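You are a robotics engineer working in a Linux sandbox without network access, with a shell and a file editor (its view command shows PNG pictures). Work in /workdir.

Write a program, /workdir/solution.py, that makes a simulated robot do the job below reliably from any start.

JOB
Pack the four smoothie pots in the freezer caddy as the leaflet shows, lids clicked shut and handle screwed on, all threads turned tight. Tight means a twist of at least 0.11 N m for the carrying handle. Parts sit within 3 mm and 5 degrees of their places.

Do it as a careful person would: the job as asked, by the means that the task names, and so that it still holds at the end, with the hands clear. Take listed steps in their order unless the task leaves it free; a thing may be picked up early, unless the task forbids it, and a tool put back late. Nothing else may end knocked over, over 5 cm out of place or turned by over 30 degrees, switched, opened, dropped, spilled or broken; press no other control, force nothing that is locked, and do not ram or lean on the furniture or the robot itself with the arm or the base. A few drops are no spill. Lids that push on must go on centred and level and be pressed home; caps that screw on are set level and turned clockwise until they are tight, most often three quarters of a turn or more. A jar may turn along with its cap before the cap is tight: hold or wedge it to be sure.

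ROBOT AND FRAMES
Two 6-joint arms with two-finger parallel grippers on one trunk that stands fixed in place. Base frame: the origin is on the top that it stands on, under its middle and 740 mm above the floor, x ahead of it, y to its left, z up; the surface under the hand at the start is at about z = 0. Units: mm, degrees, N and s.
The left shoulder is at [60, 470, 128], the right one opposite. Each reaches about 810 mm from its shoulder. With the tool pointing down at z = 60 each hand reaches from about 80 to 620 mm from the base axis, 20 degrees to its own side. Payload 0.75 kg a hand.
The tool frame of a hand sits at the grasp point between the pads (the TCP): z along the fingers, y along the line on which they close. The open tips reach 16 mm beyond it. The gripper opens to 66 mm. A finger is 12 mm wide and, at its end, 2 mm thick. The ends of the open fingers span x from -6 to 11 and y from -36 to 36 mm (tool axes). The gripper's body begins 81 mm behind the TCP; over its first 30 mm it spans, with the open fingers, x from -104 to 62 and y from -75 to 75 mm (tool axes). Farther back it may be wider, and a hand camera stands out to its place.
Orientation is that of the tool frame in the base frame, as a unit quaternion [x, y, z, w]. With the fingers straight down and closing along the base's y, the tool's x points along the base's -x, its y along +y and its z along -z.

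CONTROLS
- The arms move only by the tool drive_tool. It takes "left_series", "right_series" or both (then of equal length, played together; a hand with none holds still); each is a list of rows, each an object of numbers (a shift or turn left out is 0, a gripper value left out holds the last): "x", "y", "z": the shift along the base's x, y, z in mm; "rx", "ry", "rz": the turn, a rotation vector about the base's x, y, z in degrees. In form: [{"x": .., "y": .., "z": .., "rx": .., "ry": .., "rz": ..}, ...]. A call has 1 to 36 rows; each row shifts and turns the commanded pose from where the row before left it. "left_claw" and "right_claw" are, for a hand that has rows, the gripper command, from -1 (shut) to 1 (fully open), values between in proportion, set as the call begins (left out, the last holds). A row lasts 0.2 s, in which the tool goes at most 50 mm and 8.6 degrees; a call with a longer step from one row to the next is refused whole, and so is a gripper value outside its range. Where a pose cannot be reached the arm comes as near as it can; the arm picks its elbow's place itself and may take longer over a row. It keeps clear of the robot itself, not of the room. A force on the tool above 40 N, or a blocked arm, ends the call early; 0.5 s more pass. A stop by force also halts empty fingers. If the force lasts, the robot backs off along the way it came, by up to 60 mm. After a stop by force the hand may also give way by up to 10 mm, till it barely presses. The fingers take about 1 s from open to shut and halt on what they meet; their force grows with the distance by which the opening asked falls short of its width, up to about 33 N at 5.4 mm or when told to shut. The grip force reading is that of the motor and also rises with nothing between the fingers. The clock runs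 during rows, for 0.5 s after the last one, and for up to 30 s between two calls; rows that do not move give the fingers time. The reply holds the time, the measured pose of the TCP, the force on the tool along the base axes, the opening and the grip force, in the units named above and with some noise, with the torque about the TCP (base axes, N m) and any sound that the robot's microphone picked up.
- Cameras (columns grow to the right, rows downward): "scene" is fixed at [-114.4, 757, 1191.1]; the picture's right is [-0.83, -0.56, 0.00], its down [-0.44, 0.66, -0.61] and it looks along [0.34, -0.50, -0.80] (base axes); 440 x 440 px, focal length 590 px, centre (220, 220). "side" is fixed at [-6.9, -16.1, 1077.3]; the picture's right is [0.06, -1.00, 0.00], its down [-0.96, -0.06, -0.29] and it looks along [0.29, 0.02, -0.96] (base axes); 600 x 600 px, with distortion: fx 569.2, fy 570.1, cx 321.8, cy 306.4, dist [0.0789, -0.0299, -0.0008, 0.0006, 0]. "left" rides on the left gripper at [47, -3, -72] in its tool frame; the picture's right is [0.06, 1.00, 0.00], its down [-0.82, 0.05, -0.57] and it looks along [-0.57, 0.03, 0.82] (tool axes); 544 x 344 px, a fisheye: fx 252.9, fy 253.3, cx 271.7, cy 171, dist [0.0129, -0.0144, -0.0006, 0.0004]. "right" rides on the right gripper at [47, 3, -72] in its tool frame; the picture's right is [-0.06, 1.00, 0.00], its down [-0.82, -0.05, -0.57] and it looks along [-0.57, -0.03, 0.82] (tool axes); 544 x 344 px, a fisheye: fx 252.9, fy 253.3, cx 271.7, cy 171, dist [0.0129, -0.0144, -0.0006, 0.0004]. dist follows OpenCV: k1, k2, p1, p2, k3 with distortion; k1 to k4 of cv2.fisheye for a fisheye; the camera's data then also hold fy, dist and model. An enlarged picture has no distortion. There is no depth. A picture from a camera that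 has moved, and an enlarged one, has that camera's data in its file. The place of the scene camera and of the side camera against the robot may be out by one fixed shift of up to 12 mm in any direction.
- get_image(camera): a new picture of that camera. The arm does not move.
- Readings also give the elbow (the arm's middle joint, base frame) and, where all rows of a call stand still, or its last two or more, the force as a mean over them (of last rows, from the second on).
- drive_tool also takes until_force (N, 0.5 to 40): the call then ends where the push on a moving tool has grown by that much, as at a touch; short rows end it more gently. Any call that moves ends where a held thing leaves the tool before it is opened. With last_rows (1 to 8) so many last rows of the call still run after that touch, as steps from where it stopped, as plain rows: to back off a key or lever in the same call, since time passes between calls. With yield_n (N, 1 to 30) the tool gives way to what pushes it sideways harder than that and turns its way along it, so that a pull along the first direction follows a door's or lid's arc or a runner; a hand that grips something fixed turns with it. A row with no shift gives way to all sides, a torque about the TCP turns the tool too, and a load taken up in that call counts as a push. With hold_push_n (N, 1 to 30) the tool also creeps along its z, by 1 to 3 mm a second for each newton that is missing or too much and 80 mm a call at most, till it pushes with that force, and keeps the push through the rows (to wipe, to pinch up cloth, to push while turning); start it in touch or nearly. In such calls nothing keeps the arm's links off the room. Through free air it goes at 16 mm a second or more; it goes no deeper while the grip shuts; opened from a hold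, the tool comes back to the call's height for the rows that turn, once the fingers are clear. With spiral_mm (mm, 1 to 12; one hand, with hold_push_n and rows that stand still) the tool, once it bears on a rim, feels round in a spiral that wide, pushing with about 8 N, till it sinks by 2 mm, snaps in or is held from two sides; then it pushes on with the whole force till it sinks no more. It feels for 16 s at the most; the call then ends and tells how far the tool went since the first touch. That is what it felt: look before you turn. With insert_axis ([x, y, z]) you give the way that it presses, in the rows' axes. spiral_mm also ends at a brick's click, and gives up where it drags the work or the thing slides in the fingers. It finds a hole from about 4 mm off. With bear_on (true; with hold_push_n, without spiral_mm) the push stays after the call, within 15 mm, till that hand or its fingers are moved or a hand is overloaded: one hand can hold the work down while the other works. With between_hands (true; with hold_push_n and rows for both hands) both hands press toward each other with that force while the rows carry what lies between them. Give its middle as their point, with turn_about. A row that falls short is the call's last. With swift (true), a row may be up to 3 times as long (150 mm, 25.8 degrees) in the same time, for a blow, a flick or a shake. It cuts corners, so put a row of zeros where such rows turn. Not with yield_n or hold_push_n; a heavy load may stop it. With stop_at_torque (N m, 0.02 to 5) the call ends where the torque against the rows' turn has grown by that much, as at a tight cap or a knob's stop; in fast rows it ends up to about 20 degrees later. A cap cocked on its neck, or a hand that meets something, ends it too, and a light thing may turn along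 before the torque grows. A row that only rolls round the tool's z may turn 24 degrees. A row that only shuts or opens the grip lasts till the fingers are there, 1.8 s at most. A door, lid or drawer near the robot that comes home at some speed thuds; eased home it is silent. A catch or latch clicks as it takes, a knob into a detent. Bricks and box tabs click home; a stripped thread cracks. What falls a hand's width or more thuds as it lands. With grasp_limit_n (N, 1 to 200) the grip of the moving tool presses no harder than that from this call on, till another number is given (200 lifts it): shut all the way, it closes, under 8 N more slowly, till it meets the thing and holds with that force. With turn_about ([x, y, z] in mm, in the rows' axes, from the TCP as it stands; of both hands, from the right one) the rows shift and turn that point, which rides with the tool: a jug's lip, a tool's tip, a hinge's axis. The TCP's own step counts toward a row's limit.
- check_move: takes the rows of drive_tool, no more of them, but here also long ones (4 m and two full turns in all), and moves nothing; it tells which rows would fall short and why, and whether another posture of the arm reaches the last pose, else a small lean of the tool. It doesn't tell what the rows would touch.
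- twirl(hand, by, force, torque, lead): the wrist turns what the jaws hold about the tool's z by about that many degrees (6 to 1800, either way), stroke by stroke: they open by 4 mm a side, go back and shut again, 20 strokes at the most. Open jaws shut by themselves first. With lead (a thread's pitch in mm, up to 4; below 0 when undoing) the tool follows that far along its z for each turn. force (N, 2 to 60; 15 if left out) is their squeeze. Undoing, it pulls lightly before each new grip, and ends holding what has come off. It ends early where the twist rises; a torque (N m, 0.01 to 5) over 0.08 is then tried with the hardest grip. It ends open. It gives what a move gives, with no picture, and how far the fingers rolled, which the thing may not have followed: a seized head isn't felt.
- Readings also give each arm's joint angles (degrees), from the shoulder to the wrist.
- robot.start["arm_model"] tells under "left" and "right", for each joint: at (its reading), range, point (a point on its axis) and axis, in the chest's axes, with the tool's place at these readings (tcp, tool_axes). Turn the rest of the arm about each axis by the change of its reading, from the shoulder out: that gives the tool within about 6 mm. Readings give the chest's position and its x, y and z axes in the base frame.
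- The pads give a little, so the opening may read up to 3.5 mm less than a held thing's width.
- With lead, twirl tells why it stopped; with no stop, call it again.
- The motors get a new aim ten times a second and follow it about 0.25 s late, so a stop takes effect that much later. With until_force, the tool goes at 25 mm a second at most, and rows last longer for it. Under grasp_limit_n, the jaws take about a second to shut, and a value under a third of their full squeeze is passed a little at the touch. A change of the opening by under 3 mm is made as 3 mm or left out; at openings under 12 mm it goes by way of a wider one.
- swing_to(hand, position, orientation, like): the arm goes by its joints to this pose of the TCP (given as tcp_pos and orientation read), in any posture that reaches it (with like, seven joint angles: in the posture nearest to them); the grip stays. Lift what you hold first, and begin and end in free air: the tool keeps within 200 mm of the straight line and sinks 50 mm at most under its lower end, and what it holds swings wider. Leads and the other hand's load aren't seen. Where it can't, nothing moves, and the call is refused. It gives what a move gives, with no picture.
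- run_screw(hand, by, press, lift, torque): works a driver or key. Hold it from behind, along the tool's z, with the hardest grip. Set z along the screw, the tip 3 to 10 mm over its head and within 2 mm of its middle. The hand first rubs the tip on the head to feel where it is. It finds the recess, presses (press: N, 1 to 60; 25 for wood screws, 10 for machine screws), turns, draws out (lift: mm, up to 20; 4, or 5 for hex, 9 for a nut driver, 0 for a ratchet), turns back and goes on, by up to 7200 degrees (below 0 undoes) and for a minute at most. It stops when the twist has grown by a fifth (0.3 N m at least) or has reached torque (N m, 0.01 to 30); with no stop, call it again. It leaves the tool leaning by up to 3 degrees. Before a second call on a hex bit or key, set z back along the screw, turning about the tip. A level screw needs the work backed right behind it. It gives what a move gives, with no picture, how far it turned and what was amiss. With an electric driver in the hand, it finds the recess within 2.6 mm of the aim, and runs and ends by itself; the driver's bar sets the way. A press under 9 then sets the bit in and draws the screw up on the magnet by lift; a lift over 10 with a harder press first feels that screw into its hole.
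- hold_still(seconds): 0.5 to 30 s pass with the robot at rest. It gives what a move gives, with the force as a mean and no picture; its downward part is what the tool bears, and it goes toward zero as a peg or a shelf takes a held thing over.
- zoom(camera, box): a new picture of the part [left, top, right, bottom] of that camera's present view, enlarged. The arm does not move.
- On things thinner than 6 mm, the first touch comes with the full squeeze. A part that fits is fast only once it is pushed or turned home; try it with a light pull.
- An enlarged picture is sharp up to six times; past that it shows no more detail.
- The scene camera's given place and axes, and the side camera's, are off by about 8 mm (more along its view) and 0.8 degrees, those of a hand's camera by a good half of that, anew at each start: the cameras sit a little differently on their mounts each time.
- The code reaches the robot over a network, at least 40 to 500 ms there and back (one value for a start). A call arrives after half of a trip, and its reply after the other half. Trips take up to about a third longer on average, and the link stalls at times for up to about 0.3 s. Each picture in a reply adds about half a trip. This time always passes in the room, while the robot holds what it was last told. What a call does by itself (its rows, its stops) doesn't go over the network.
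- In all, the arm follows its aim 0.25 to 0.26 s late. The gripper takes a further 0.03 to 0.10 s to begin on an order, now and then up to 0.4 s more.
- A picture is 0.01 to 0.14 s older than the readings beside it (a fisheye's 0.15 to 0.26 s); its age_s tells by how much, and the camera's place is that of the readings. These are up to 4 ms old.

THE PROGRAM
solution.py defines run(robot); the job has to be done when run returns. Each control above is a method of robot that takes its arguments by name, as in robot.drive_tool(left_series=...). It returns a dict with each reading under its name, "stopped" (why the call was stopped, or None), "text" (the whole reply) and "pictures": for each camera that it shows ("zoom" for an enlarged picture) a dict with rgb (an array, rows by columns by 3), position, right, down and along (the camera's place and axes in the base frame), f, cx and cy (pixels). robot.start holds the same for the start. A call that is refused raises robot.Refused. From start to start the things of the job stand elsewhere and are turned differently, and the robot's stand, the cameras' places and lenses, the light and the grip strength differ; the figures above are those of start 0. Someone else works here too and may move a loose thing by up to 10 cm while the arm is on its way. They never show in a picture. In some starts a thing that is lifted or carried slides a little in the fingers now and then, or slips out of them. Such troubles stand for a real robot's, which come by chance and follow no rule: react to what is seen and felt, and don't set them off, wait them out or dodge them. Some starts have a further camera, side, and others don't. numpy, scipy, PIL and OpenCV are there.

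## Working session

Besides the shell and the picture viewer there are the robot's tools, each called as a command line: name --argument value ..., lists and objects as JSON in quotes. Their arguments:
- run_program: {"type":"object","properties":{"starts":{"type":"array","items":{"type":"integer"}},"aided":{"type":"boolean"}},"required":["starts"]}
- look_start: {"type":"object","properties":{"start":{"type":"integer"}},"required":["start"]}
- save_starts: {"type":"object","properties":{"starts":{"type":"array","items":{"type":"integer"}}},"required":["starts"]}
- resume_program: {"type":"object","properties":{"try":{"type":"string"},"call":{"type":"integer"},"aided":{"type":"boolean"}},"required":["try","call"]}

Start 0 reads:
clock: 0.0
left_tcp_pos: [337.8, 106.3, 224.8]
left_orientation: [0.001, 1.0, 0.005, -0.004]
left_contact_force: [-0.6, 0.4, 0.6]
left_moment: [-0.04, -0.02, 0.02]
left_width: 66.0
left_gripper_force: 0.0
left_joint angles: [52.6, 20.8, 0.0, 62.0, 0.0, 97.9, 52.5]
left_elbow: [159.0, 341.0, 387.2]
right_tcp_pos: [361.0, -211.0, 224.9]
right_orientation: [-0.001, 1.0, -0.004, -0.004]
right_contact_force: [-0.2, 0.0, 0.0]
right_moment: [0.01, 0.0, 0.01]
right_width: 66.0
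right_gripper_force: 0.1
right_joint angles: [40.7, 7.8, 0.0, 80.8, -0.1, 92.1, 40.6]
right_elbow: [135.1, -405.0, 417.0]
chest position: [-0.1, -0.1, 127.9]
chest axes: [[1.0, 0.0, 0.0], [0.0, 1.0, 0.0], [0.0, 0.0, 1.0]]
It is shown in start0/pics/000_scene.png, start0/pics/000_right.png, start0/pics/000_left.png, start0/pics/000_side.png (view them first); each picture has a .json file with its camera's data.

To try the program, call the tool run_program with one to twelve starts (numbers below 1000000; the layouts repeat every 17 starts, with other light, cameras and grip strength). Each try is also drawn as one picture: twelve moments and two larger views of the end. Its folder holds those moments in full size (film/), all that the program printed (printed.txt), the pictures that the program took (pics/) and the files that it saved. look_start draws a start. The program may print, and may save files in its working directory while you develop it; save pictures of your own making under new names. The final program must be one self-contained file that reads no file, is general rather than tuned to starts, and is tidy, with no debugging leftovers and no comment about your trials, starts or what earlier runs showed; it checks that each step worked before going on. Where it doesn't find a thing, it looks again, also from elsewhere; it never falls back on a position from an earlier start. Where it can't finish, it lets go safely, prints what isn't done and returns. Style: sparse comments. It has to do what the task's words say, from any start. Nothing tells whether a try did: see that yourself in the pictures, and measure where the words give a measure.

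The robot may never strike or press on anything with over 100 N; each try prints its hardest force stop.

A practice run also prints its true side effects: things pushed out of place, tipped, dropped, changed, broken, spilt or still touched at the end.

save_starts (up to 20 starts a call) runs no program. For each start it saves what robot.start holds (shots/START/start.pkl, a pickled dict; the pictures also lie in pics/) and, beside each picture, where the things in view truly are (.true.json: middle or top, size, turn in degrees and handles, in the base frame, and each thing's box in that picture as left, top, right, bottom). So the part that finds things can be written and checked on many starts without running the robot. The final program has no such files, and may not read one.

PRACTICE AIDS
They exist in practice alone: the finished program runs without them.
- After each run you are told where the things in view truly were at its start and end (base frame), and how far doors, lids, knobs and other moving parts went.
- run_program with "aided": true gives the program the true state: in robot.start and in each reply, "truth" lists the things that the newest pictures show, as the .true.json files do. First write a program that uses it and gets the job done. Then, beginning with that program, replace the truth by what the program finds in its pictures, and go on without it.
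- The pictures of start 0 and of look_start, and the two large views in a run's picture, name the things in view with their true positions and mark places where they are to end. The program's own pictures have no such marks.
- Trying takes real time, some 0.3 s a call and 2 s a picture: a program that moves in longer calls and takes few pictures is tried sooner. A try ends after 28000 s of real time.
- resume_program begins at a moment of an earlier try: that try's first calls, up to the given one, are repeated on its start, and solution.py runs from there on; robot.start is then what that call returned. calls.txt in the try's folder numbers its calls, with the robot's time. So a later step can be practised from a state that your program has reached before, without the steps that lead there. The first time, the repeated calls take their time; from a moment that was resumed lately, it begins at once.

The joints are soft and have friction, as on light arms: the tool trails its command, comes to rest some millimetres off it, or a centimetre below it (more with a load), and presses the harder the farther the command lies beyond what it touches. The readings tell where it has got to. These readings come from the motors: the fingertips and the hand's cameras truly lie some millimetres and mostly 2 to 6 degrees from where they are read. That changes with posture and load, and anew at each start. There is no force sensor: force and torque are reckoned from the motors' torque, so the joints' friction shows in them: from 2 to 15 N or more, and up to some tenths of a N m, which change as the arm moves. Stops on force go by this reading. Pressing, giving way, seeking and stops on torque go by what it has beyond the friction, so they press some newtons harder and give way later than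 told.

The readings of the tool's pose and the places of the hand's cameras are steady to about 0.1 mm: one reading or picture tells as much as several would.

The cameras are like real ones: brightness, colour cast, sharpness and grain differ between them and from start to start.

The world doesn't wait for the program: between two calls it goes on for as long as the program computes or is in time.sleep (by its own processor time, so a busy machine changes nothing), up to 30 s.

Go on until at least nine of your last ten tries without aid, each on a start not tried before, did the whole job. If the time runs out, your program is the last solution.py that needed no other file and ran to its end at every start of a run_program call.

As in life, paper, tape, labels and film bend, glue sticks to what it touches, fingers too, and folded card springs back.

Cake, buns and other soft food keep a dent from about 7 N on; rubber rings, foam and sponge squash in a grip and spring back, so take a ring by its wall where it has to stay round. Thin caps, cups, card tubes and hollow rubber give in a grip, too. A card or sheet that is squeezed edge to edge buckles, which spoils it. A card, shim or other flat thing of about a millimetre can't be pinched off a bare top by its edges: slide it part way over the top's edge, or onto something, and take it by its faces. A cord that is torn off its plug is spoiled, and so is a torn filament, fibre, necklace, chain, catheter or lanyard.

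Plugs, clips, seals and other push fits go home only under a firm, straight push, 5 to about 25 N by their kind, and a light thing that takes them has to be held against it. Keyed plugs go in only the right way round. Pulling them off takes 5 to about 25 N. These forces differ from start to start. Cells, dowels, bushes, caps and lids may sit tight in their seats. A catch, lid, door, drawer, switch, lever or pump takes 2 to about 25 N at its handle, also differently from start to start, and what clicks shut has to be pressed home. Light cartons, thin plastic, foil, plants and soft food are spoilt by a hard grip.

```bash
cd /workdir; ls -laR . | head -50; cat start0/pics/*.json; nproc; free -g; python3 -c "import cv2, numpy, scipy; print(cv2.__version__, numpy.__version__, scipy.__version__)"; pip list 2>/dev/null
```

```text
.:
total 16
drwxr-xr-x  4 agent agent 4096 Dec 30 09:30 .
drwxr-xr-x 22 root  root  4096 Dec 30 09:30 ..
drwxr-xr-x  2 agent agent 4096 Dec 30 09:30 pics
drwxr-xr-x  3 agent agent 4096 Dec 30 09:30 start0

./pics:
total 8
drwxr-xr-x 2 agent agent 4096 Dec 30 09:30 .
drwxr-xr-x 4 agent agent 4096 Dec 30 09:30 ..

./start0:
total 12
drwxr-xr-x 3 agent agent 4096 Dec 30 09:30 .
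drwxr-xr-x 4 agent agent 4096 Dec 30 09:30 ..
drwxr-xr-x 2 agent agent 4096 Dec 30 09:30 pics

./start0/pics:
total 1360
drwxr-xr-x 2 agent agent   4096 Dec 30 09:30 .
drwxr-xr-x 3 agent agent   4096 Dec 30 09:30 ..
-rw-r--r-- 1 agent agent    270 Jan  1  1970 000_left.json
-rw-r--r-- 1 agent agent 270467 Jan  1  1970 000_left.png
-rw-r--r-- 1 agent agent    274 Jan  1  1970 000_right.json
-rw-r--r-- 1 agent agent 304700 Jan  1  1970 000_right.png
-rw-r--r-- 1 agent agent    197 Jan  1  1970 000_scene.json
-rw-r--r-- 1 agent agent 327690 Jan  1  1970 000_scene.png
-rw-r--r-- 1 agent agent    273 Jan  1  1970 000_side.json
-rw-r--r-- 1 agent agent 451754 Jan  1  1970 000_side.png
{"position": [290.4, 102.9, 296.3], "right": [-0.0573, 0.9984, 0.0092], "down": [0.8206, 0.0419, 0.57], "along": [0.5686, 0.0402, -0.8216], "f": 252.9, "cx": 271.7, "cy": 171.0, "fy": 253.3, "dist": [0.0129, -0.0144, -0.0006, 0.0004], "model": "fisheye", "age_s": 0.228}{"position": [314.4, -207.7, 296.8], "right": [0.0594, 0.9982, -0.0102], "down": [0.8208, -0.043, 0.5696], "along": [0.5681, -0.0422, -0.8219], "f": 252.9, "cx": 271.7, "cy": 171.0, "fy": 253.3, "dist": [0.0129, -0.0144, -0.0006, 0.0004], "model": "fisheye", "age_s": 0.244}{"position": [-114.4, 757.0, 1191.1], "right": [-0.8298, -0.5581, 0.0], "down": [-0.444, 0.6602, -0.6058], "along": [0.3381, -0.5027, -0.7956], "f": 589.5, "cx": 220.0, "cy": 220.0, "age_s": 0.034}{"position": [-6.9, -16.1, 1077.3], "right": [0.0606, -0.9982, 0.0], "down": [-0.9562, -0.0581, -0.287], "along": [0.2865, 0.0174, -0.9579], "f": 569.2, "cx": 321.8, "cy": 306.4, "fy": 570.1, "dist": [0.0789, -0.0299, -0.0008, 0.0006, 0], "model": "radial", "age_s": 0.033}2
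               total        used        free      shared  buff/cache   available
Mem:               3           0           3           0           0           3
Swap:              0           0           0
4.12.0 2.3.5 1.16.1
```

View /workdir/start0/pics/000_scene.png

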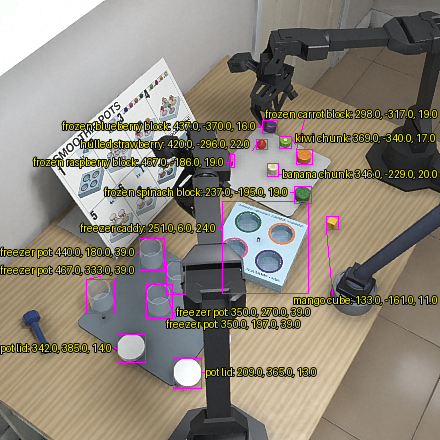

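View /workdir/start0/pics/000_side.png

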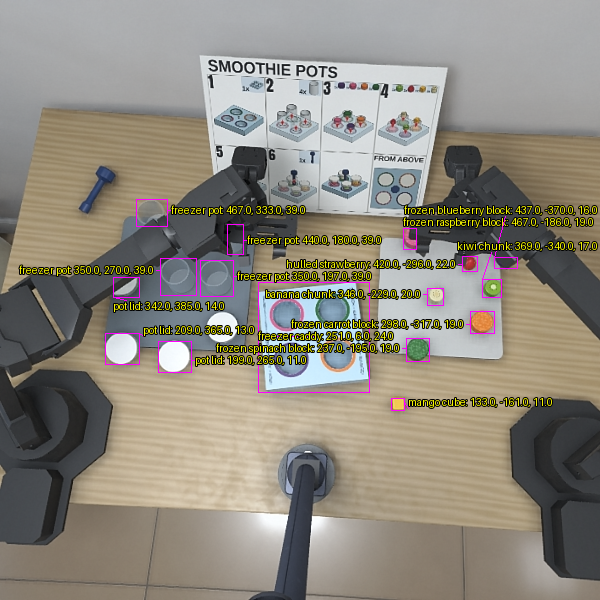

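View /workdir/start0/pics/000_left.png

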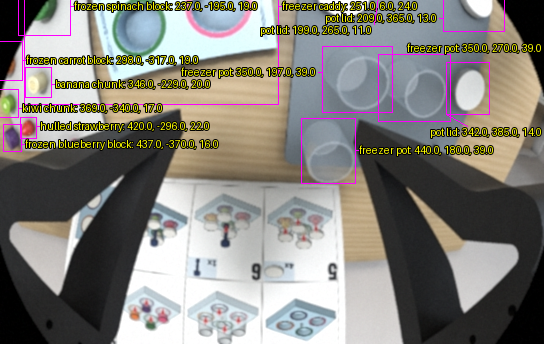

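View /workdir/start0/pics/000_right.png

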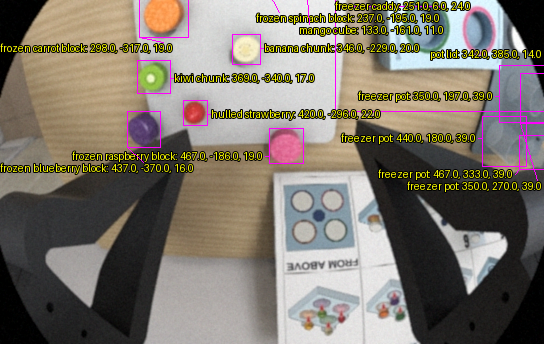

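save_starts --starts '[0,1,2,3,4,5,6,7,8,9,10,11,12,13,14,15,16]'

```text
shots/0: start.pkl, pics/000_scene.true.json, pics/000_right.true.json, pics/000_left.true.json, pics/000_side.true.json
shots/1: start.pkl, pics/000_scene.true.json, pics/000_right.true.json, pics/000_left.true.json, pics/000_side.true.json
shots/2: start.pkl, pics/000_scene.true.json, pics/000_right.true.json, pics/000_left.true.json, pics/000_side.true.json
shots/3: start.pkl, pics/000_scene.true.json, pics/000_right.true.json, pics/000_left.true.json, pics/000_side.true.json
shots/4: start.pkl, pics/000_scene.true.json, pics/000_right.true.json, pics/000_left.true.json, pics/000_side.true.json
shots/5: start.pkl, pics/000_scene.true.json, pics/000_right.true.json, pics/000_left.true.json, pics/000_side.true.json
shots/6: start.pkl, pics/000_scene.true.json, pics/000_right.true.json, pics/000_left.true.json, pics/000_side.true.json
shots/7: start.pkl, pics/000_scene.true.json, pics/000_right.true.json, pics/000_left.true.json, pics/000_side.true.json
shots/8: start.pkl, pics/000_scene.true.json, pics/000_right.true.json, pics/000_left.true.json, pics/000_side.true.json
shots/9: start.pkl, pics/000_scene.true.json, pics/000_right.true.json, pics/000_left.true.json, pics/000_side.true.json
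shots/10: start.pkl, pics/000_scene.true.json, pics/000_right.true.json, pics/000_left.true.json, pics/000_side.true.json
shots/11: start.pkl, pics/000_scene.true.json, pics/000_right.true.json, pics/000_left.true.json, pics/000_side.true.json
shots/12: start.pkl, pics/000_scene.true.json, pics/000_right.true.json, pics/000_left.true.json, pics/000_side.true.json
shots/13: start.pkl, pics/000_scene.true.json, pics/000_right.true.json, pics/000_left.true.json, pics/000_side.true.json
shots/14: start.pkl, pics/000_scene.true.json, pics/000_right.true.json, pics/000_left.true.json, pics/000_side.true.json
shots/15: start.pkl, pics/000_scene.true.json, pics/000_right.true.json, pics/000_left.true.json, pics/000_side.true.json
shots/16: start.pkl, pics/000_scene.true.json, pics/000_right.true.json, pics/000_left.true.json, pics/000_side.true.json
```

```bash
cd /workdir; cat > solution.py <<'EOF'
import numpy as np
from PIL import Image
def run(robot):
    s = robot.start
    print({k:v for k,v in s.items() if k not in ('pictures',)})
    for i,(cam,box) in enumerate([('side',[195,45,325,175]),('side',[320,45,450,175]),('side',[195,130,325,230]),('side',[320,130,450,230]),('side',[195,45,455,230]),('side',[250,270,380,400]),('scene',[40,50,220,260])]):
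        r = robot.zoom(camera=cam, box=box)
        print({k:v for k,v in r.items() if k not in ('pictures','truth')})
        for c,p in r['pictures'].items():
            print(c, {k:(v.shape if k=='rgb' else v) for k,v in p.items()})
EOF
```

```text
(no output)
```

run_program --starts '[0]' --aided true

```text
start 0: the program ran to its end; ended at 1 s after 7 calls; force stops 0; side effects: none; picture: runs/002_start0/film.png
truly, at the start (base frame, mm): freezer caddy middle [251.0, 6.0, 24.0], turned -170.0 degrees; freezer pot middle [467.0, 333.0, 39.0], turned 172.0 degrees; frozen spinach block middle [237.0, -195.0, 19.0], turned -163.0 degrees; banana chunk middle [346.0, -229.0, 20.0], turned -16.0 degrees; freezer pot middle [440.0, 180.0, 39.0], turned -90.0 degrees; frozen carrot block middle [298.0, -317.0, 19.0], turned 88.0 degrees; mango cube middle [133.0, -161.0, 11.0], turned 3.0 degrees; freezer pot middle [350.0, 270.0, 39.0], turned -90.0 degrees; frozen raspberry block middle [467.0, -186.0, 19.0], turned -164.0 degrees; hulled strawberry middle [420.0, -296.0, 22.0], turned 130.0 degrees; freezer pot middle [350.0, 197.0, 39.0], turned 68.0 degrees; frozen blueberry block middle [437.0, -370.0, 16.0], turned -41.0 degrees; kiwi chunk middle [369.0, -340.0, 17.0], turned -179.0 degrees; pot lid middle [342.0, 385.0, 14.0], turned 6.0 degrees; pot lid middle [209.0, 365.0, 13.0], turned 175.0 degrees; pot lid middle [199.0, 265.0, 11.0], turned 100.0 degrees
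truly, at the end (base frame, mm): freezer caddy middle [251.0, 6.0, 24.0], turned -170.0 degrees; freezer pot middle [467.0, 333.0, 39.0], turned 172.0 degrees; frozen spinach block middle [237.0, -195.0, 19.0], turned -163.0 degrees; banana chunk middle [346.0, -229.0, 20.0], turned -16.0 degrees; freezer pot middle [440.0, 180.0, 39.0], turned -90.0 degrees; frozen carrot block middle [298.0, -317.0, 19.0], turned 88.0 degrees; mango cube middle [133.0, -161.0, 11.0], turned 3.0 degrees; freezer pot middle [350.0, 270.0, 39.0], turned -90.0 degrees; frozen raspberry block middle [467.0, -186.0, 19.0], turned -164.0 degrees; hulled strawberry middle [420.0, -296.0, 22.0], turned 130.0 degrees; freezer pot middle [350.0, 197.0, 39.0], turned 68.0 degrees; frozen blueberry block middle [437.0, -370.0, 16.0], turned -41.0 degrees; kiwi chunk middle [369.0, -340.0, 17.0], turned -179.0 degrees; pot lid middle [342.0, 385.0, 14.0], turned 6.0 degrees; pot lid middle [209.0, 365.0, 13.0], turned 175.0 degrees; pot lid middle [199.0, 265.0, 11.0], turned 100.0 degrees
n': array([-0.9562, -0.0581, -0.287 ]), 'along': array([ 0.2865,  0.0174, -0.9579]), 'f': 2647.3, 'cx': 585.1, 'cy': 1199.9, 'age_s': 0.043, 'rgb': (600, 600, 3)}
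{'stopped': None, 'text': '4.65 times; it has an f, cx and cy of its own', '4.65 times; it has an f, cx and cy of its own': ''}
zoom {'position': array([  -6.9,  -16.1, 1077.3]), 'right': array([ 0.0606, -0.9982,  0.    ]), 'down': array([-0.9562, -0.0581, -0.287 ]), 'along': array([ 0.2865,  0.0174, -0.9579]), 'f': 2648.9, 'cx': 8.5, 'cy': 1200.3, 'age_s': 0.033, 'rgb': (600, 600, 3)}
{'stopped': None, 'text': '4.64 times; it has an f, cx and cy of its own', '4.64 times; it has an f, cx and cy of its own': ''}
zoom {'position': array([  -6.9,  -16.1, 1077.3]), 'right': array([ 0.0606, -0.9982,  0.    ]), 'down': array([-0.9562, -0.0581, -0.287 ]), 'along': array([ 0.2865,  0.0174, -0.9579]), 'f': 2640.4, 'cx': 585.1, 'cy': 881.0, 'age_s': 0.023, 'rgb': (600, 600, 3)}
{'stopped': None, 'text': '4.64 times; it has an f, cx and cy of its own', '4.64 times; it has an f, cx and cy of its own': ''}
zoom {'position': array([  -6.9,  -16.1, 1077.3]), 'right': array([ 0.0606, -0.9982,  0.    ]), 'down': array([-0.9562, -0.0581, -0.287 ]), 'along': array([ 0.2865,  0.0174, -0.9579]), 'f': 2642.1, 'cx': 8.4, 'cy': 881.4, 'age_s': 0.046, 'rgb': (600, 600, 3)}
{'stopped': None, 'text': '2.32 times; it has an f, cx and cy of its own', '2.32 times; it has an f, cx and cy of its own': ''}
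zoom {'position': array([  -6.9,  -16.1, 1077.3]), 'right': array([ 0.0606, -0.9982,  0.    ]), 'down': array([-0.9562, -0.0581, -0.287 ]), 'along': array([ 0.2865,  0.0174, -0.9579]), 'f': 1321.0, 'cx': 292.7, 'cy': 686.0, 'age_s': 0.036, 'rgb': (600, 600, 3)}
{'stopped': None, 'text': '4.62 times; it has an f, cx and cy of its own', '4.62 times; it has an f, cx and cy of its own': ''}
zoom {'position': array([  -6.9,  -16.1, 1077.3]), 'right': array([ 0.0606, -0.9982,  0.    ]), 'down': array([-0.9562, -0.0581, -0.287 ]), 'along': array([ 0.2865,  0.0174, -0.9579]), 'f': 2630.1, 'cx': 331.3, 'cy': 168.2, 'age_s': 0.036, 'rgb': (600, 600, 3)}
{'stopped': None, 'text': '2.10 times; it has an f, cx and cy of its own', '2.10 times; it has an f, cx and cy of its own': ''}
zoom {'position': array([-114.4,  757. , 1191.1]), 'right': array([-0.8298, -0.5581,  0.    ]), 'down': array([-0.444 ,  0.6602, -0.6058]), 'along': array([ 0.3381, -0.5027, -0.7956]), 'f': 1235.2, 'cx': 408.6, 'cy': 356.2, 'age_s': 0.037, 'rgb': (440, 440, 3)}
```

```bash
cd /workdir; ls -R runs/002_start0; head -c 9000 runs/002_start0/printed.txt; echo; cat shots/0/pics/000_side.true.json; for i in $(seq 0 16); do ls shots/$i/pics | tr '\n' ' '; echo; done
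```

```text
runs/002_start0:
calls.txt
film
film.png
pics
printed.txt
solution.py

runs/002_start0/film:
00_0s.png
01_0s.png
02_0s.png
03_0s.png
04_0s.png
05_0s.png
06_1s.png
07_1s.png
08_1s.png
09_1s.png
10_1s.png
11_1s.png

runs/002_start0/pics:
000_left.json
000_left.png
000_right.json
000_right.png
000_scene.json
000_scene.png
000_side.json
000_side.png
001_zoom.json
001_zoom.png
002_zoom.json
002_zoom.png
003_zoom.json
003_zoom.png
004_zoom.json
004_zoom.png
005_zoom.json
005_zoom.png
006_zoom.json
006_zoom.png
007_zoom.json
007_zoom.png
{'stopped': None, 'text': 'clock: 0.0\nleft_tcp_pos: [337.8, 106.3, 224.8]\nleft_orientation: [0.001, 1.0, 0.005, -0.004]\nleft_contact_force: [-0.6, 0.4, 0.6]\nleft_moment: [-0.04, -0.02, 0.02]\nleft_width: 66.0\nleft_gripper_force: 0.0\nleft_joint angles: [52.6, 20.8, 0.0, 62.0, 0.0, 97.9, 52.5]\nleft_elbow: [159.0, 341.0, 387.2]\nright_tcp_pos: [361.0, -211.0, 224.9]\nright_orientation: [-0.001, 1.0, -0.004, -0.004]\nright_contact_force: [-0.2, 0.0, 0.0]\nright_moment: [0.01, 0.0, 0.01]\nright_width: 66.0\nright_gripper_force: 0.1\nright_joint angles: [40.7, 7.8, 0.0, 80.8, -0.1, 92.1, 40.6]\nright_elbow: [135.1, -405.0, 417.0]\nchest position: [-0.1, -0.1, 127.9]\nchest axes: [[1.0, 0.0, 0.0], [0.0, 1.0, 0.0], [0.0, 0.0, 1.0]]', 'clock': 0.0, 'left_tcp_pos': [337.8, 106.3, 224.8], 'left_orientation': [0.001, 1.0, 0.005, -0.004], 'left_contact_force': [-0.6, 0.4, 0.6], 'left_moment': [-0.04, -0.02, 0.02], 'left_width': 66.0, 'left_gripper_force': 0.0, 'left_joint angles': [52.6, 20.8, 0.0, 62.0, 0.0, 97.9, 52.5], 'left_elbow': [159.0, 341.0, 387.2], 'right_tcp_pos': [361.0, -211.0, 224.9], 'right_orientation': [-0.001, 1.0, -0.004, -0.004], 'right_contact_force': [-0.2, 0.0, 0.0], 'right_moment': [0.01, 0.0, 0.01], 'right_width':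 66.0, 'right_gripper_force': 0.1, 'right_joint angles': [40.7, 7.8, 0.0, 80.8, -0.1, 92.1, 40.6], 'right_elbow': [135.1, -405.0, 417.0], 'chest position': [-0.1, -0.1, 127.9], 'chest axes': [[1.0, 0.0, 0.0], [0.0, 1.0, 0.0], [0.0, 0.0, 1.0]], 'truth': [{'name': 'freezer caddy', 'centre': [251.0, 6.0, 24.0], 'size': [190.0, 190.0, 48.0], 'yaw': -170.0, 'tilt': 0, 'foot_top_z': [0.0, 48.0]}, {'name': 'freezer pot', 'centre': [467.0, 333.0, 39.0], 'size': [53.0, 53.0, 62.0], 'yaw': 172.0, 'tilt': 0, 'foot_top_z': [8.0, 70.0]}, {'name': 'frozen spinach block', 'centre': [237.0, -195.0, 19.0], 'size': [41.0, 41.0, 22.0], 'yaw': -163.0, 'tilt': 0, 'foot_top_z': [8.0, 30.0]}, {'name': 'banana chunk', 'centre': [346.0, -229.0, 20.0], 'size': [28.0, 28.0, 24.0], 'yaw': -16.0, 'tilt': 0, 'foot_top_z': [8.0, 32.0]}, {'name': 'freezer pot', 'centre': [440.0, 180.0, 39.0], 'size': [53.0, 53.0, 62.0], 'yaw': -90.0, 'tilt': 0, 'foot_top_z': [8.0, 70.0]}, {'name': 'frozen carrot block', 'centre': [298.0, -317.0, 19.0], 'size': [41.0, 41.0, 22.0], 'yaw': 88.0, 'tilt': 0, 'foot_top_z': [8.0, 30.0]}, {'name': 'mango cube', 'centre': [133.0, -161.0, 11.0], 'size': [22.0, 22.0, 22.0], 'yaw': 3.0, 'tilt': 0, 'foot_top_z': [0.0, 22.0]}, {'name': 'freezer pot', 'centre': [350.0, 270.0, 39.0], 'size': [53.0, 53.0, 62.0], 'yaw': -90.0, 'tilt': 0, 'foot_top_z': [8.0, 70.0]}, {'name': 'frozen raspberry block', 'centre': [467.0, -186.0, 19.0], 'size': [41.0, 41.0, 22.0], 'yaw': -164.0, 'tilt': 0, 'foot_top_z': [8.0, 30.0]}, {'name': 'hulled strawberry', 'centre': [420.0, -296.0, 22.0], 'size': [29.0, 28.0, 27.0], 'yaw': 130.0, 'tilt': 0, 'foot_top_z': [8.0, 35.0]}, {'name': 'freezer pot', 'centre': [350.0, 197.0, 39.0], 'size': [53.0, 53.0, 62.0], 'yaw': 68.0, 'tilt': 0, 'foot_top_z': [8.0, 70.0]},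 {'name': 'frozen blueberry block', 'centre': [437.0, -370.0, 16.0], 'size': [41.0, 41.0, 22.0], 'yaw': -41.0, 'tilt': 18, 'foot_top_z': [-3.0, 36.0]}, {'name': 'kiwi chunk', 'centre': [369.0, -340.0, 17.0], 'size': [32.0, 32.0, 18.0], 'yaw': -179.0, 'tilt': 0, 'foot_top_z': [8.0, 26.0]}, {'name': 'pot lid', 'centre': [342.0, 385.0, 14.0], 'size': [59.0, 59.0, 12.0], 'yaw': 6.0, 'tilt': 0, 'foot_top_z': [8.0, 20.0]}, {'name': 'pot lid', 'centre': [209.0, 365.0, 13.0], 'size': [59.0, 59.0, 12.0], 'yaw': 175.0, 'tilt': 13, 'foot_top_z': [-1.0, 26.0]}, {'name': 'pot lid', 'centre': [199.0, 265.0, 11.0], 'size': [59.0, 59.0, 12.0], 'yaw': 100.0, 'tilt': 10, 'foot_top_z': [-1.0, 23.0]}], 'arm_model': {'left': {'at': [52.62, 20.85, 0.0, 62.0, 0.02, 97.87, 52.49], 'range': [[-175.0, 175.0], [-104.0, 70.0], [0.0, 0.0], [2.0, 178.0], [-175.0, 175.0], [-105.0, 126.0], [-175.0, 175.0]], 'point': [[60.0, 470.0, -48.0], [60.0, 470.0, 0.0], [60.0, 470.0, 0.0], [158.6, 340.9, 259.2], [279.1, 183.3, 284.1], [339.3, 104.4, 296.6], [338.5, 105.4, 191.8]], 'axis': [[0.0, 0.0, -1.0], [0.7946, 0.6071, 0.0], [0.0, 0.0, 0.0], [0.7946, 0.6071, 0.0], [-0.6024, 0.7884, -0.1246], [0.7946, 0.6071, -0.0004], [0.0078, -0.0097, 0.9999]], 'slides': [False, False, False, False, False, False, False], 'tcp': [337.8, 106.3, 96.8], 'tool_axes': [[-1.0, 0.0015, 0.007], [0.0015, 1.0, 0.0097], [-0.007, 0.0097, -0.9999]]}, 'right': {'at': [40.7, 7.77, 0.0, 80.85, -0.06, 92.09, 40.6], 'range': [[-175.0, 175.0], [-104.0, 70.0], [0.0, 0.0], [2.0, 178.0], [-175.0, 175.0], [-105.0, 126.0], [-175.0, 175.0]], 'point': [[60.0, -470.0, -48.0], [60.0, -470.0, 0.0], [60.0, -470.0, 0.0], [135.5, -405.1, 289.2], [287.0, -274.7, 294.1], [362.8, -209.5, 296.5], [361.9, -210.4, 191.8]], 'axis': [[0.0, 0.0, 1.0], [-0.6521, 0.7581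, 0.0], [0.0, 0.0, 0.0], [-0.6521, 0.7581, 0.0], [0.7579, 0.6519, 0.0242], [-0.6521, 0.7581, -0.001], [-0.0086, -0.0088, -0.9999]], 'slides': [False, False, False, False, False, False, False], 'tcp': [361.2, -211.3, 96.8], 'tool_axes': [[-1.0, -0.0009, 0.0078], [-0.001, 1.0, -0.0088], [-0.0078, -0.0088, -0.9999]]}}}
{'stopped': None, 'text': '4.65 times; it has an f, cx and cy of its own', '4.65 times; it has an f, cx and cy of its own': ''}
zoom {'position': array([  -6.9,  -16.1, 1077.3]), 'right': array([ 0.0606, -0.9982,  0.    ]), 'down': array([-0.9562, -0.0581, -0.287 ]), 'along': array([ 0.2865,  0.0174, -0.9579]), 'f': 2647.3, 'cx': 585.1, 'cy': 1199.9, 'age_s': 0.043, 'rgb': (600, 600, 3)}
{'stopped': None, 'text': '4.65 times; it has an f, cx and cy of its own', '4.65 times; it has an f, cx and cy of its own': ''}
zoom {'position': array([  -6.9,  -16.1, 1077.3]), 'right': array([ 0.0606, -0.9982,  0.    ]), 'down': array([-0.9562, -0.0581, -0.287 ]), 'along': array([ 0.2865,  0.0174, -0.9579]), 'f': 2648.9, 'cx': 8.5, 'cy': 1200.3, 'age_s': 0.033, 'rgb': (600, 600, 3)}
{'stopped': None, 'text': '4.64 times; it has an f, cx and cy of its own', '4.64 times; it has an f, cx and cy of its own': ''}
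zoom {'position': array([  -6.9,  -16.1, 1077.3]), 'right': array([ 0.0606, -0.9982,  0.    ]), 'down': array([-0.9562, -0.0581, -0.287 ]), 'along': array([ 0.2865,  0.0174, -0.9579]), 'f': 2640.4, 'cx': 585.1, 'cy': 881.0, 'age_s': 0.023, 'rgb': (600, 600, 3)}
{'stopped': None, 'text': '4.64 times; it has an f, cx and cy of its own', '4.64 times; it has an f, cx and cy of its own': ''}
zoom {'position': array([  -6.9,  -16.1, 1077.3]), 'right': array([ 0.0606, -0.9982,  0.    ]), 'down': array([-0.9562, -0.0581, -0.287 ]), 'along': array([ 0.2865,  0.0174, -0.9579]), 'f': 2642.1, 'cx': 8.4, 'cy': 881.4, 'age_s': 0.046, 'rgb': (600, 600, 3)}
{'stopped': None, 'text': '2.32 times; it has an f, cx and cy of its own', '2.32 times; it has an f, cx and cy of its own': ''}
zoom {'position': array([  -6.9,  -16.1, 1077.3]), 'right': array([ 0.0606, -0.9982,  0.    ]), 'down': array([-0.9562, -0.0581, -0.287 ]), 'along': array([ 0.2865,  0.0174, -0.9579]), 'f': 1321.0, 'cx': 292.7, 'cy': 686.0, 'age_s': 0.036, 'rgb': (600, 600, 3)}
{'stopped': None, 'text': '4.62 times; it has an f, cx and cy of its own', '4.62 times; it has an f, cx and cy of its own': ''}
zoom {'position': array([  -6.9,  -16.1, 1077.3]), 'right': array([ 0.0606, -0.9982,  0.    ]), 'down': array([-0.9562, -0.0581, -0.287 ]), 'along': array([ 0.2865,  0.0174, -0.9579]), 'f': 2630.1, 'cx': 331.3, 'cy': 168.2, 'age_s': 0.036, 'rgb': (600, 600, 3)}
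{'stopped': None, 'text': '2.10 times; it has an f, cx and cy of its own', '2.10 times; it has an f, cx and cy of its own': ''}
zoom {'position': array([-114.4,  757. , 1191.1]), 'right': array([-0.8298, -0.5581,  0.    ]), 'down': array([-0.444 ,  0.6602, -0.6058]), 'along': array([ 0.3381, -0.5027, -0.7956]), 'f': 1235.2, 'cx': 408.6, 'cy': 356.2, 'age_s': 0.037, 'rgb': (440, 440, 3)}

{"time_s": 0.0, "things": [{"name": "freezer caddy", "centre": [251.0, 6.0, 24.0], "size": [190.0, 190.0, 48.0], "yaw": -170.0, "tilt": 0, "foot_top_z": [0.0, 48.0], "box": [258, 282, 369, 392]}, {"name": "freezer pot", "centre": [467.0, 333.0, 39.0], "size": [53.0, 53.0, 62.0], "yaw": 172.0, "tilt": 0, "foot_top_z": [8.0, 70.0], "box": [136, 199, 167, 226]}, {"name": "frozen spinach block", "centre": [237.0, -195.0, 19.0], "size": [41.0, 41.0, 22.0], "yaw": -163.0, "tilt": 0, "foot_top_z": [8.0, 30.0], "box": [406, 338, 429, 361]}, {"name": "banana chunk", "centre": [346.0, -229.0, 20.0], "size": [28.0, 28.0, 24.0], "yaw": -16.0, "tilt": 0, "foot_top_z": [8.0, 32.0], "box": [427, 288, 443, 305]}, {"name": "freezer pot", "centre": [440.0, 180.0, 39.0], "size": [53.0, 53.0, 62.0], "yaw": -90.0, "tilt": 0, "foot_top_z": [8.0, 70.0], "box": [227, 224, 242, 254]}, {"name": "frozen carrot block", "centre": [298.0, -317.0, 19.0], "size": [41.0, 41.0, 22.0], "yaw": 88.0, "tilt": 0, "foot_top_z": [8.0, 30.0], "box": [470, 311, 494, 333]}, {"name": "mango cube", "centre": [133.0, -161.0, 11.0], "size": [22.0, 22.0, 22.0], "yaw": 3.0, "tilt": 0, "foot_top_z": [0.0, 22.0], "box": [391, 398, 404, 410]}, {"name": "freezer pot", "centre": [350.0, 270.0, 39.0], "size": [53.0, 53.0, 62.0], "yaw": -90.0, "tilt": 0, "foot_top_z": [8.0, 70.0], "box": [160, 258, 196, 294]}, {"name": "frozen raspberry block",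 "centre": [467.0, -186.0, 19.0], "size": [41.0, 41.0, 22.0], "yaw": -164.0, "tilt": 0, "foot_top_z": [8.0, 30.0], "box": [403, 228, 416, 249]}, {"name": "hulled strawberry", "centre": [420.0, -296.0, 22.0], "size": [29.0, 28.0, 27.0], "yaw": 130.0, "tilt": 0, "foot_top_z": [8.0, 35.0], "box": [462, 256, 477, 271]}, {"name": "freezer pot", "centre": [350.0, 197.0, 39.0], "size": [53.0, 53.0, 62.0], "yaw": 68.0, "tilt": 0, "foot_top_z": [8.0, 70.0], "box": [200, 260, 233, 296]}, {"name": "frozen blueberry block", "centre": [437.0, -370.0, 16.0], "size": [41.0, 41.0, 22.0], "yaw": -41.0, "tilt": 18, "foot_top_z": [-3.0, 36.0], "box": [494, 257, 517, 268]}, {"name": "kiwi chunk", "centre": [369.0, -340.0, 17.0], "size": [32.0, 32.0, 18.0], "yaw": -179.0, "tilt": 0, "foot_top_z": [8.0, 26.0], "box": [482, 279, 501, 297]}, {"name": "pot lid", "centre": [342.0, 385.0, 14.0], "size": [59.0, 59.0, 12.0], "yaw": 6.0, "tilt": 0, "foot_top_z": [8.0, 20.0], "box": [113, 277, 139, 297]}, {"name": "pot lid", "centre": [209.0, 365.0, 13.0], "size": [59.0, 59.0, 12.0], "yaw": 175.0, "tilt": 13, "foot_top_z": [-1.0, 26.0], "box": [105, 333, 139, 364]}, {"name": "pot lid", "centre": [199.0, 265.0, 11.0], "size": [59.0, 59.0, 12.0], "yaw": 100.0, "tilt": 10, "foot_top_z": [-1.0, 23.0], "box": [158, 341, 191, 372]}]}000_left.json 000_left.png 000_left.true.json 000_right.json 000_right.png 000_right.true.json 000_scene.json 000_scene.png 000_scene.true.json 000_side.json 000_side.png 000_side.true.json 
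000_left.json 000_left.png 000_left.true.json 000_right.json 000_right.png 000_right.true.json 000_scene.json 000_scene.png 000_scene.true.json 000_side.json 000_side.png 000_side.true.json 
000_left.json 000_left.png 000_left.true.json 000_right.json 000_right.png 000_right.true.json 000_scene.json 000_scene.png 000_scene.true.json 000_side.json 000_side.png 000_side.true.json 
000_left.json 000_left.png 000_left.true.json 000_right.json 000_right.png 000_right.true.json 000_scene.json 000_scene.png 000_scene.true.json 000_side.json 000_side.png 000_side.true.json 
000_left.json 000_left.png 000_left.true.json 000_right.json 000_right.png 000_right.true.json 000_scene.json 000_scene.png 000_scene.true.json 000_side.json 000_side.png 000_side.true.json 
000_left.json 000_left.png 000_left.true.json 000_right.json 000_right.png 000_right.true.json 000_scene.json 000_scene.png 000_scene.true.json 000_side.json 000_side.png 000_side.true.json 
000_left.json 000_left.png 000_left.true.json 000_right.json 000_right.png 000_right.true.json 000_scene.json 000_scene.png 000_scene.true.json 000_side.json 000_side.png 000_side.true.json 
000_left.json 000_left.png 000_left.true.json 000_right.json 000_right.png 000_right.true.json 000_scene.json 000_scene.png 000_scene.true.json 000_side.json 000_side.png 000_side.true.json 
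000_left.json 000_left.png 000_left.true.json 000_right.json 000_right.png 000_right.true.json 000_scene.json 000_scene.png 000_scene.true.json 000_side.json 000_side.png 000_side.true.json 
000_left.json 000_left.png 000_left.true.json 000_right.json 000_right.png 000_right.true.json 000_scene.json 000_scene.png 000_scene.true.json 000_side.json 000_side.png 000_side.true.json 
000_left.json 000_left.png 000_left.true.json 000_right.json 000_right.png 000_right.true.json 000_scene.json 000_scene.png 000_scene.true.json 000_side.json 000_side.png 000_side.true.json 
000_left.json 000_left.png 000_left.true.json 000_right.json 000_right.png 000_right.true.json 000_scene.json 000_scene.png 000_scene.true.json 000_side.json 000_side.png 000_side.true.json 
000_left.json 000_left.png 000_left.true.json 000_right.json 000_right.png 000_right.true.json 000_scene.json 000_scene.png 000_scene.true.json 000_side.json 000_side.png 000_side.true.json 
000_left.json 000_left.png 000_left.true.json 000_right.json 000_right.png 000_right.true.json 000_scene.json 000_scene.png 000_scene.true.json 000_side.json 000_side.png 000_side.true.json 
000_left.json 000_left.png 000_left.true.json 000_right.json 000_right.png 000_right.true.json 000_scene.json 000_scene.png 000_scene.true.json 000_side.json 000_side.png 000_side.true.json 
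000_left.json 000_left.png 000_left.true.json 000_right.json 000_right.png 000_right.true.json 000_scene.json 000_scene.png 000_scene.true.json 000_side.json 000_side.png 000_side.true.json 
000_left.json 000_left.png 000_left.true.json 000_right.json 000_right.png 000_right.true.json 000_scene.json 000_scene.png 000_scene.true.json 000_side.json 000_side.png 000_side.true.json 
```

View /workdir/runs/002_start0/pics/001_zoom.png

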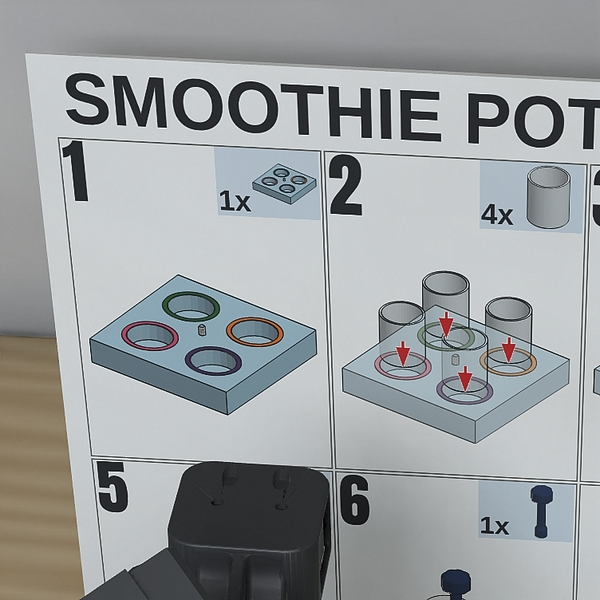

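View /workdir/runs/002_start0/pics/002_zoom.png

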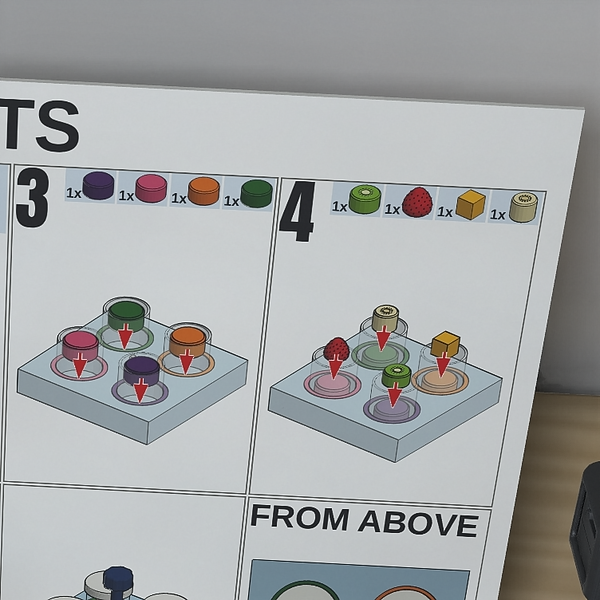

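View /workdir/runs/002_start0/pics/005_zoom.png

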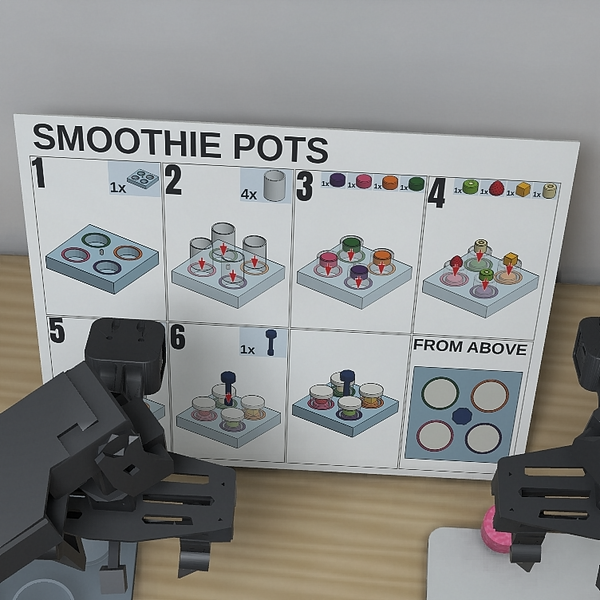

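View /workdir/runs/002_start0/pics/006_zoom.png

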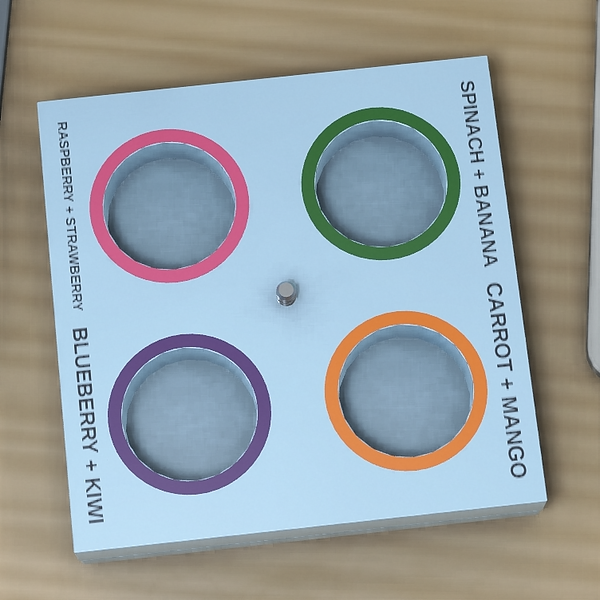

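```bash
cd /workdir; mkdir -p dev; cat > dev/mont.py <<'EOF'
import sys, pickle, numpy as np, cv2
def mont(ims, cols):
    h=max(i.shape[0] for i in ims); w=max(i.shape[1] for i in ims)
    rows=(len(ims)+cols-1)//cols
    M=np.zeros((rows*h,cols*w,3),np.uint8)
    for k,i in enumerate(ims):
        M[(k//cols)*h:(k//cols)*h+i.shape[0],(k%cols)*w:(k%cols)*w+i.shape[1]]=i
    return M
if __name__=='__main__':
    out=sys.argv[1]; cols=int(sys.argv[2]); sc=float(sys.argv[3])
    ims=[]
    for f in sys.argv[4:]:
        im=cv2.imread(f); im=cv2.resize(im,None,fx=sc,fy=sc,interpolation=cv2.INTER_AREA if sc<1 else cv2.INTER_CUBIC)
        cv2.putText(im,f[-28:],(3,12),0,0.4,(0,255,255),1); ims.append(im)
    cv2.imwrite(out,mont(ims,cols))
EOF
python3 dev/mont.py dev/m1.png 3 1 shots/{1,2,3,4,5,6}/pics/000_side.png
python3 dev/mont.py dev/m2.png 3 1 shots/{7,8,9,10,11,12}/pics/000_side.png
python3 - <<'EOF'
import pickle, json, numpy as np
for i in range(17):
    s=pickle.load(open(f'/workdir/shots/{i}/start.pkl','rb'))
    print(i, s['left_tcp_pos'], s['right_tcp_pos'], s['chest position'], s['arm_model']['left']['point'][1], s['arm_model']['right']['point'][1])
    for c,p in s['pictures'].items():
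        if c in('side','scene'):print('    ',c,p['rgb'].shape,p['position'],p['along'],p['f'])
EOF
```

```text
0 [337.8, 106.3, 224.8] [361.0, -211.0, 224.9] [-0.1, -0.1, 127.9] [60.0, 470.0, 0.0] [60.0, -470.0, 0.0]
     scene (440, 440, 3) [-114.4  757.  1191.1] [ 0.3381 -0.5027 -0.7956] 589.5
     side (600, 600, 3) [  -6.9  -16.1 1077.3] [ 0.2865  0.0174 -0.9579] 569.2
1 [352.5, 40.8, 221.8] [339.2, -244.8, 273.3] [0.1, -0.0, 128.0] [60.0, 470.0, 0.0] [60.0, -470.0, 0.0]
     scene (440, 440, 3) [-143.   589.7 1195.6] [ 0.3014 -0.4674 -0.8311] 604.4
     side (600, 600, 3) [-121.4 -133.3 1353.3] [ 0.2809  0.0994 -0.9546] 826.5
2 [347.3, 233.7, 225.6] [345.6, -76.4, 223.4] [-0.1, 0.1, 128.0] [60.0, 470.0, 0.0] [60.0, -470.0, 0.0]
     scene (440, 440, 3) [ -332.1 -1029.5  1193.3] [ 0.3709  0.6583 -0.655 ] 604.4
     side (600, 600, 3) [ 304.   279.  1103.6] [-0.0025 -0.1703 -0.9854] 519.9
3 [289.6, 204.2, 286.0] [336.0, -111.5, 223.3] [-0.1, 0.0, 128.0] [60.0, 470.0, 0.0] [60.0, -470.0, 0.0]
     scene (440, 440, 3) [-241.5 -463.5  682.2] [ 0.5887  0.5186 -0.6201] 499.4
     side (600, 600, 3) [  74.3  -40.  1051.9] [ 0.181   0.0795 -0.9803] 631.9
4 [316.4, 159.6, 224.8] [332.1, -123.5, 224.1] [-0.0, -0.1, 128.0] [60.0, 470.0, 0.0] [60.0, -470.0, 0.0]
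     scene (440, 440, 3) [-288.2 -572.3  721.7] [ 0.5626  0.5485 -0.6186] 444.7
     side (600, 600, 3) [-3.0000e-01  2.2320e+02  1.0863e+03] [ 0.1667 -0.195  -0.9665] 611.3
5 [325.5, 139.8, 267.2] [323.5, -144.2, 225.0] [0.1, 0.2, 127.9] [60.0, 470.0, 0.0] [60.0, -470.0, 0.0]
     scene (440, 440, 3) [-1016.7 -1335.3  1342.2] [ 0.5722  0.6005 -0.5586] 604.4
     side (600, 600, 3) [ -60.  -171.4 1034.2] [ 0.2512  0.1398 -0.9578] 656.4
6 [345.9, 77.9, 222.1] [280.2, -217.3, 316.9] [-0.0, -0.1, 128.2] [60.0, 470.0, 0.0] [60.0, -470.0, 0.0]
     scene (440, 440, 3) [-424.4 -861.2 1488.1] [ 0.4096  0.4555 -0.7904] 604.4
     side (600, 600, 3) [   5.7  176.8 1088. ] [ 0.2386 -0.1815 -0.954 ] 653.9
7 [283.5, 63.5, 277.1] [303.9, -182.1, 265.4] [0.1, 0.1, 128.0] [60.0, 470.0, 0.0] [60.0, -470.0, 0.0]
     scene (440, 440, 3) [271.7 609.2 814.2] [ 0.0522 -0.6255 -0.7784] 444.3
     side (600, 600, 3) [ -58.1 -347.5 1327.2] [ 0.3014  0.2307 -0.9252] 842.6
8 [312.1, 168.1, 268.6] [279.7, -75.7, 265.0] [-0.2, -0.0, 128.0] [60.0, 470.0, 0.0] [60.0, -470.0, 0.0]
     scene (440, 440, 3) [518.6 820.1 770.7] [-0.1964 -0.6179 -0.7614] 450.4
     side (600, 600, 3) [ -816.8 -1329.1  1358. ] [ 0.5272  0.632  -0.568 ] 842.6
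9 [316.7, 159.3, 276.8] [325.8, -137.6, 224.3] [0.1, -0.0, 128.0] [60.0, 470.0, 0.0] [60.0, -470.0, 0.0]
     scene (440, 440, 3) [-264.2  441.8  788. ] [ 0.4835 -0.4123 -0.7722] 470.5
     side (600, 600, 3) [ 253.6 -136.8 1418.9] [-0.0302  0.0755 -0.9967] 826.5
10 [289.4, 203.8, 272.5] [347.3, -72.1, 222.1] [-0.0, 0.1, 128.0] [60.0, 470.0, 0.0] [60.0, -470.0, 0.0]
     scene (440, 440, 3) [ -617.3 -1357.   1510.5] [ 0.4245  0.6404 -0.6401] 604.4
     side (600, 600, 3) [   8.8  374.  1016.1] [ 0.2365 -0.3186 -0.9179] 564.5
11 [347.1, 72.0, 222.5] [297.0, -193.1, 258.7] [-0.1, -0.0, 128.2] [60.0, 470.0, 0.0] [60.0, -470.0, 0.0]
     scene (440, 440, 3) [ 597.3 -690.   650.1] [-0.3961  0.6242 -0.6734] 413.4
     side (600, 600, 3) [ -663.7 -1070.2  1043.2] [ 0.5788  0.6077 -0.5438] 842.6
12 [325.7, 139.9, 224.1] [333.9, -117.5, 222.9] [0.1, 0.0, 128.0] [60.0, 470.0, 0.0] [60.0, -470.0, 0.0]
     scene (440, 440, 3) [ 528.4 -676.6  595.3] [-0.3123  0.7312 -0.6064] 490.6
     side (600, 600, 3) [ -9.6 178.1 984.5] [ 0.3119 -0.1722 -0.9344] 565.4
13 [337.7, 107.2, 222.3] [304.2, -181.0, 249.2] [0.0, -0.2, 128.1] [60.0, 470.0, 0.0] [60.0, -470.0, 0.0]
     scene (440, 440, 3) [-588.4 1090.3 1080.1] [ 0.5367 -0.6164 -0.5762] 604.4
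     side (600, 600, 3) [ 128.7 -137.3 1428. ] [ 0.1008  0.0758 -0.992 ] 842.6
14 [328.0, 134.3, 223.2] [367.8, -199.9, 223.7] [-0.1, 0.1, 127.9] [60.0, 470.0, 0.0] [60.0, -470.0, 0.0]
     scene (440, 440, 3) [ -725.4 -1382.3  1515.1] [ 0.4723  0.6067 -0.6395] 604.4
     side (600, 600, 3) [ 198.6  103.9 1113.8] [ 0.0632 -0.1094 -0.992 ] 609.2
15 [330.1, 128.4, 223.4] [366.5, -202.9, 223.6] [0.0, -0.1, 128.0] [60.0, 470.0, 0.0] [60.0, -470.0, 0.0]
     scene (440, 440, 3) [-144.9 -412.5  898.5] [ 0.3347  0.4355 -0.8356] 511.7
     side (600, 600, 3) [ 142.2  499.3 1352.6] [ 0.0394 -0.3126 -0.9491] 842.6
16 [326.4, 139.1, 224.1] [280.2, -75.3, 266.3] [-0.1, -0.1, 127.9] [60.0, 470.0, 0.0] [60.0, -470.0, 0.0]
     scene (440, 440, 3) [ 463.3 -674.2  652.1] [-0.1875  0.7284 -0.659 ] 490.3
     side (600, 600, 3) [  23.9  267.6 1007.3] [ 0.3357 -0.2102 -0.9182] 643.6
```

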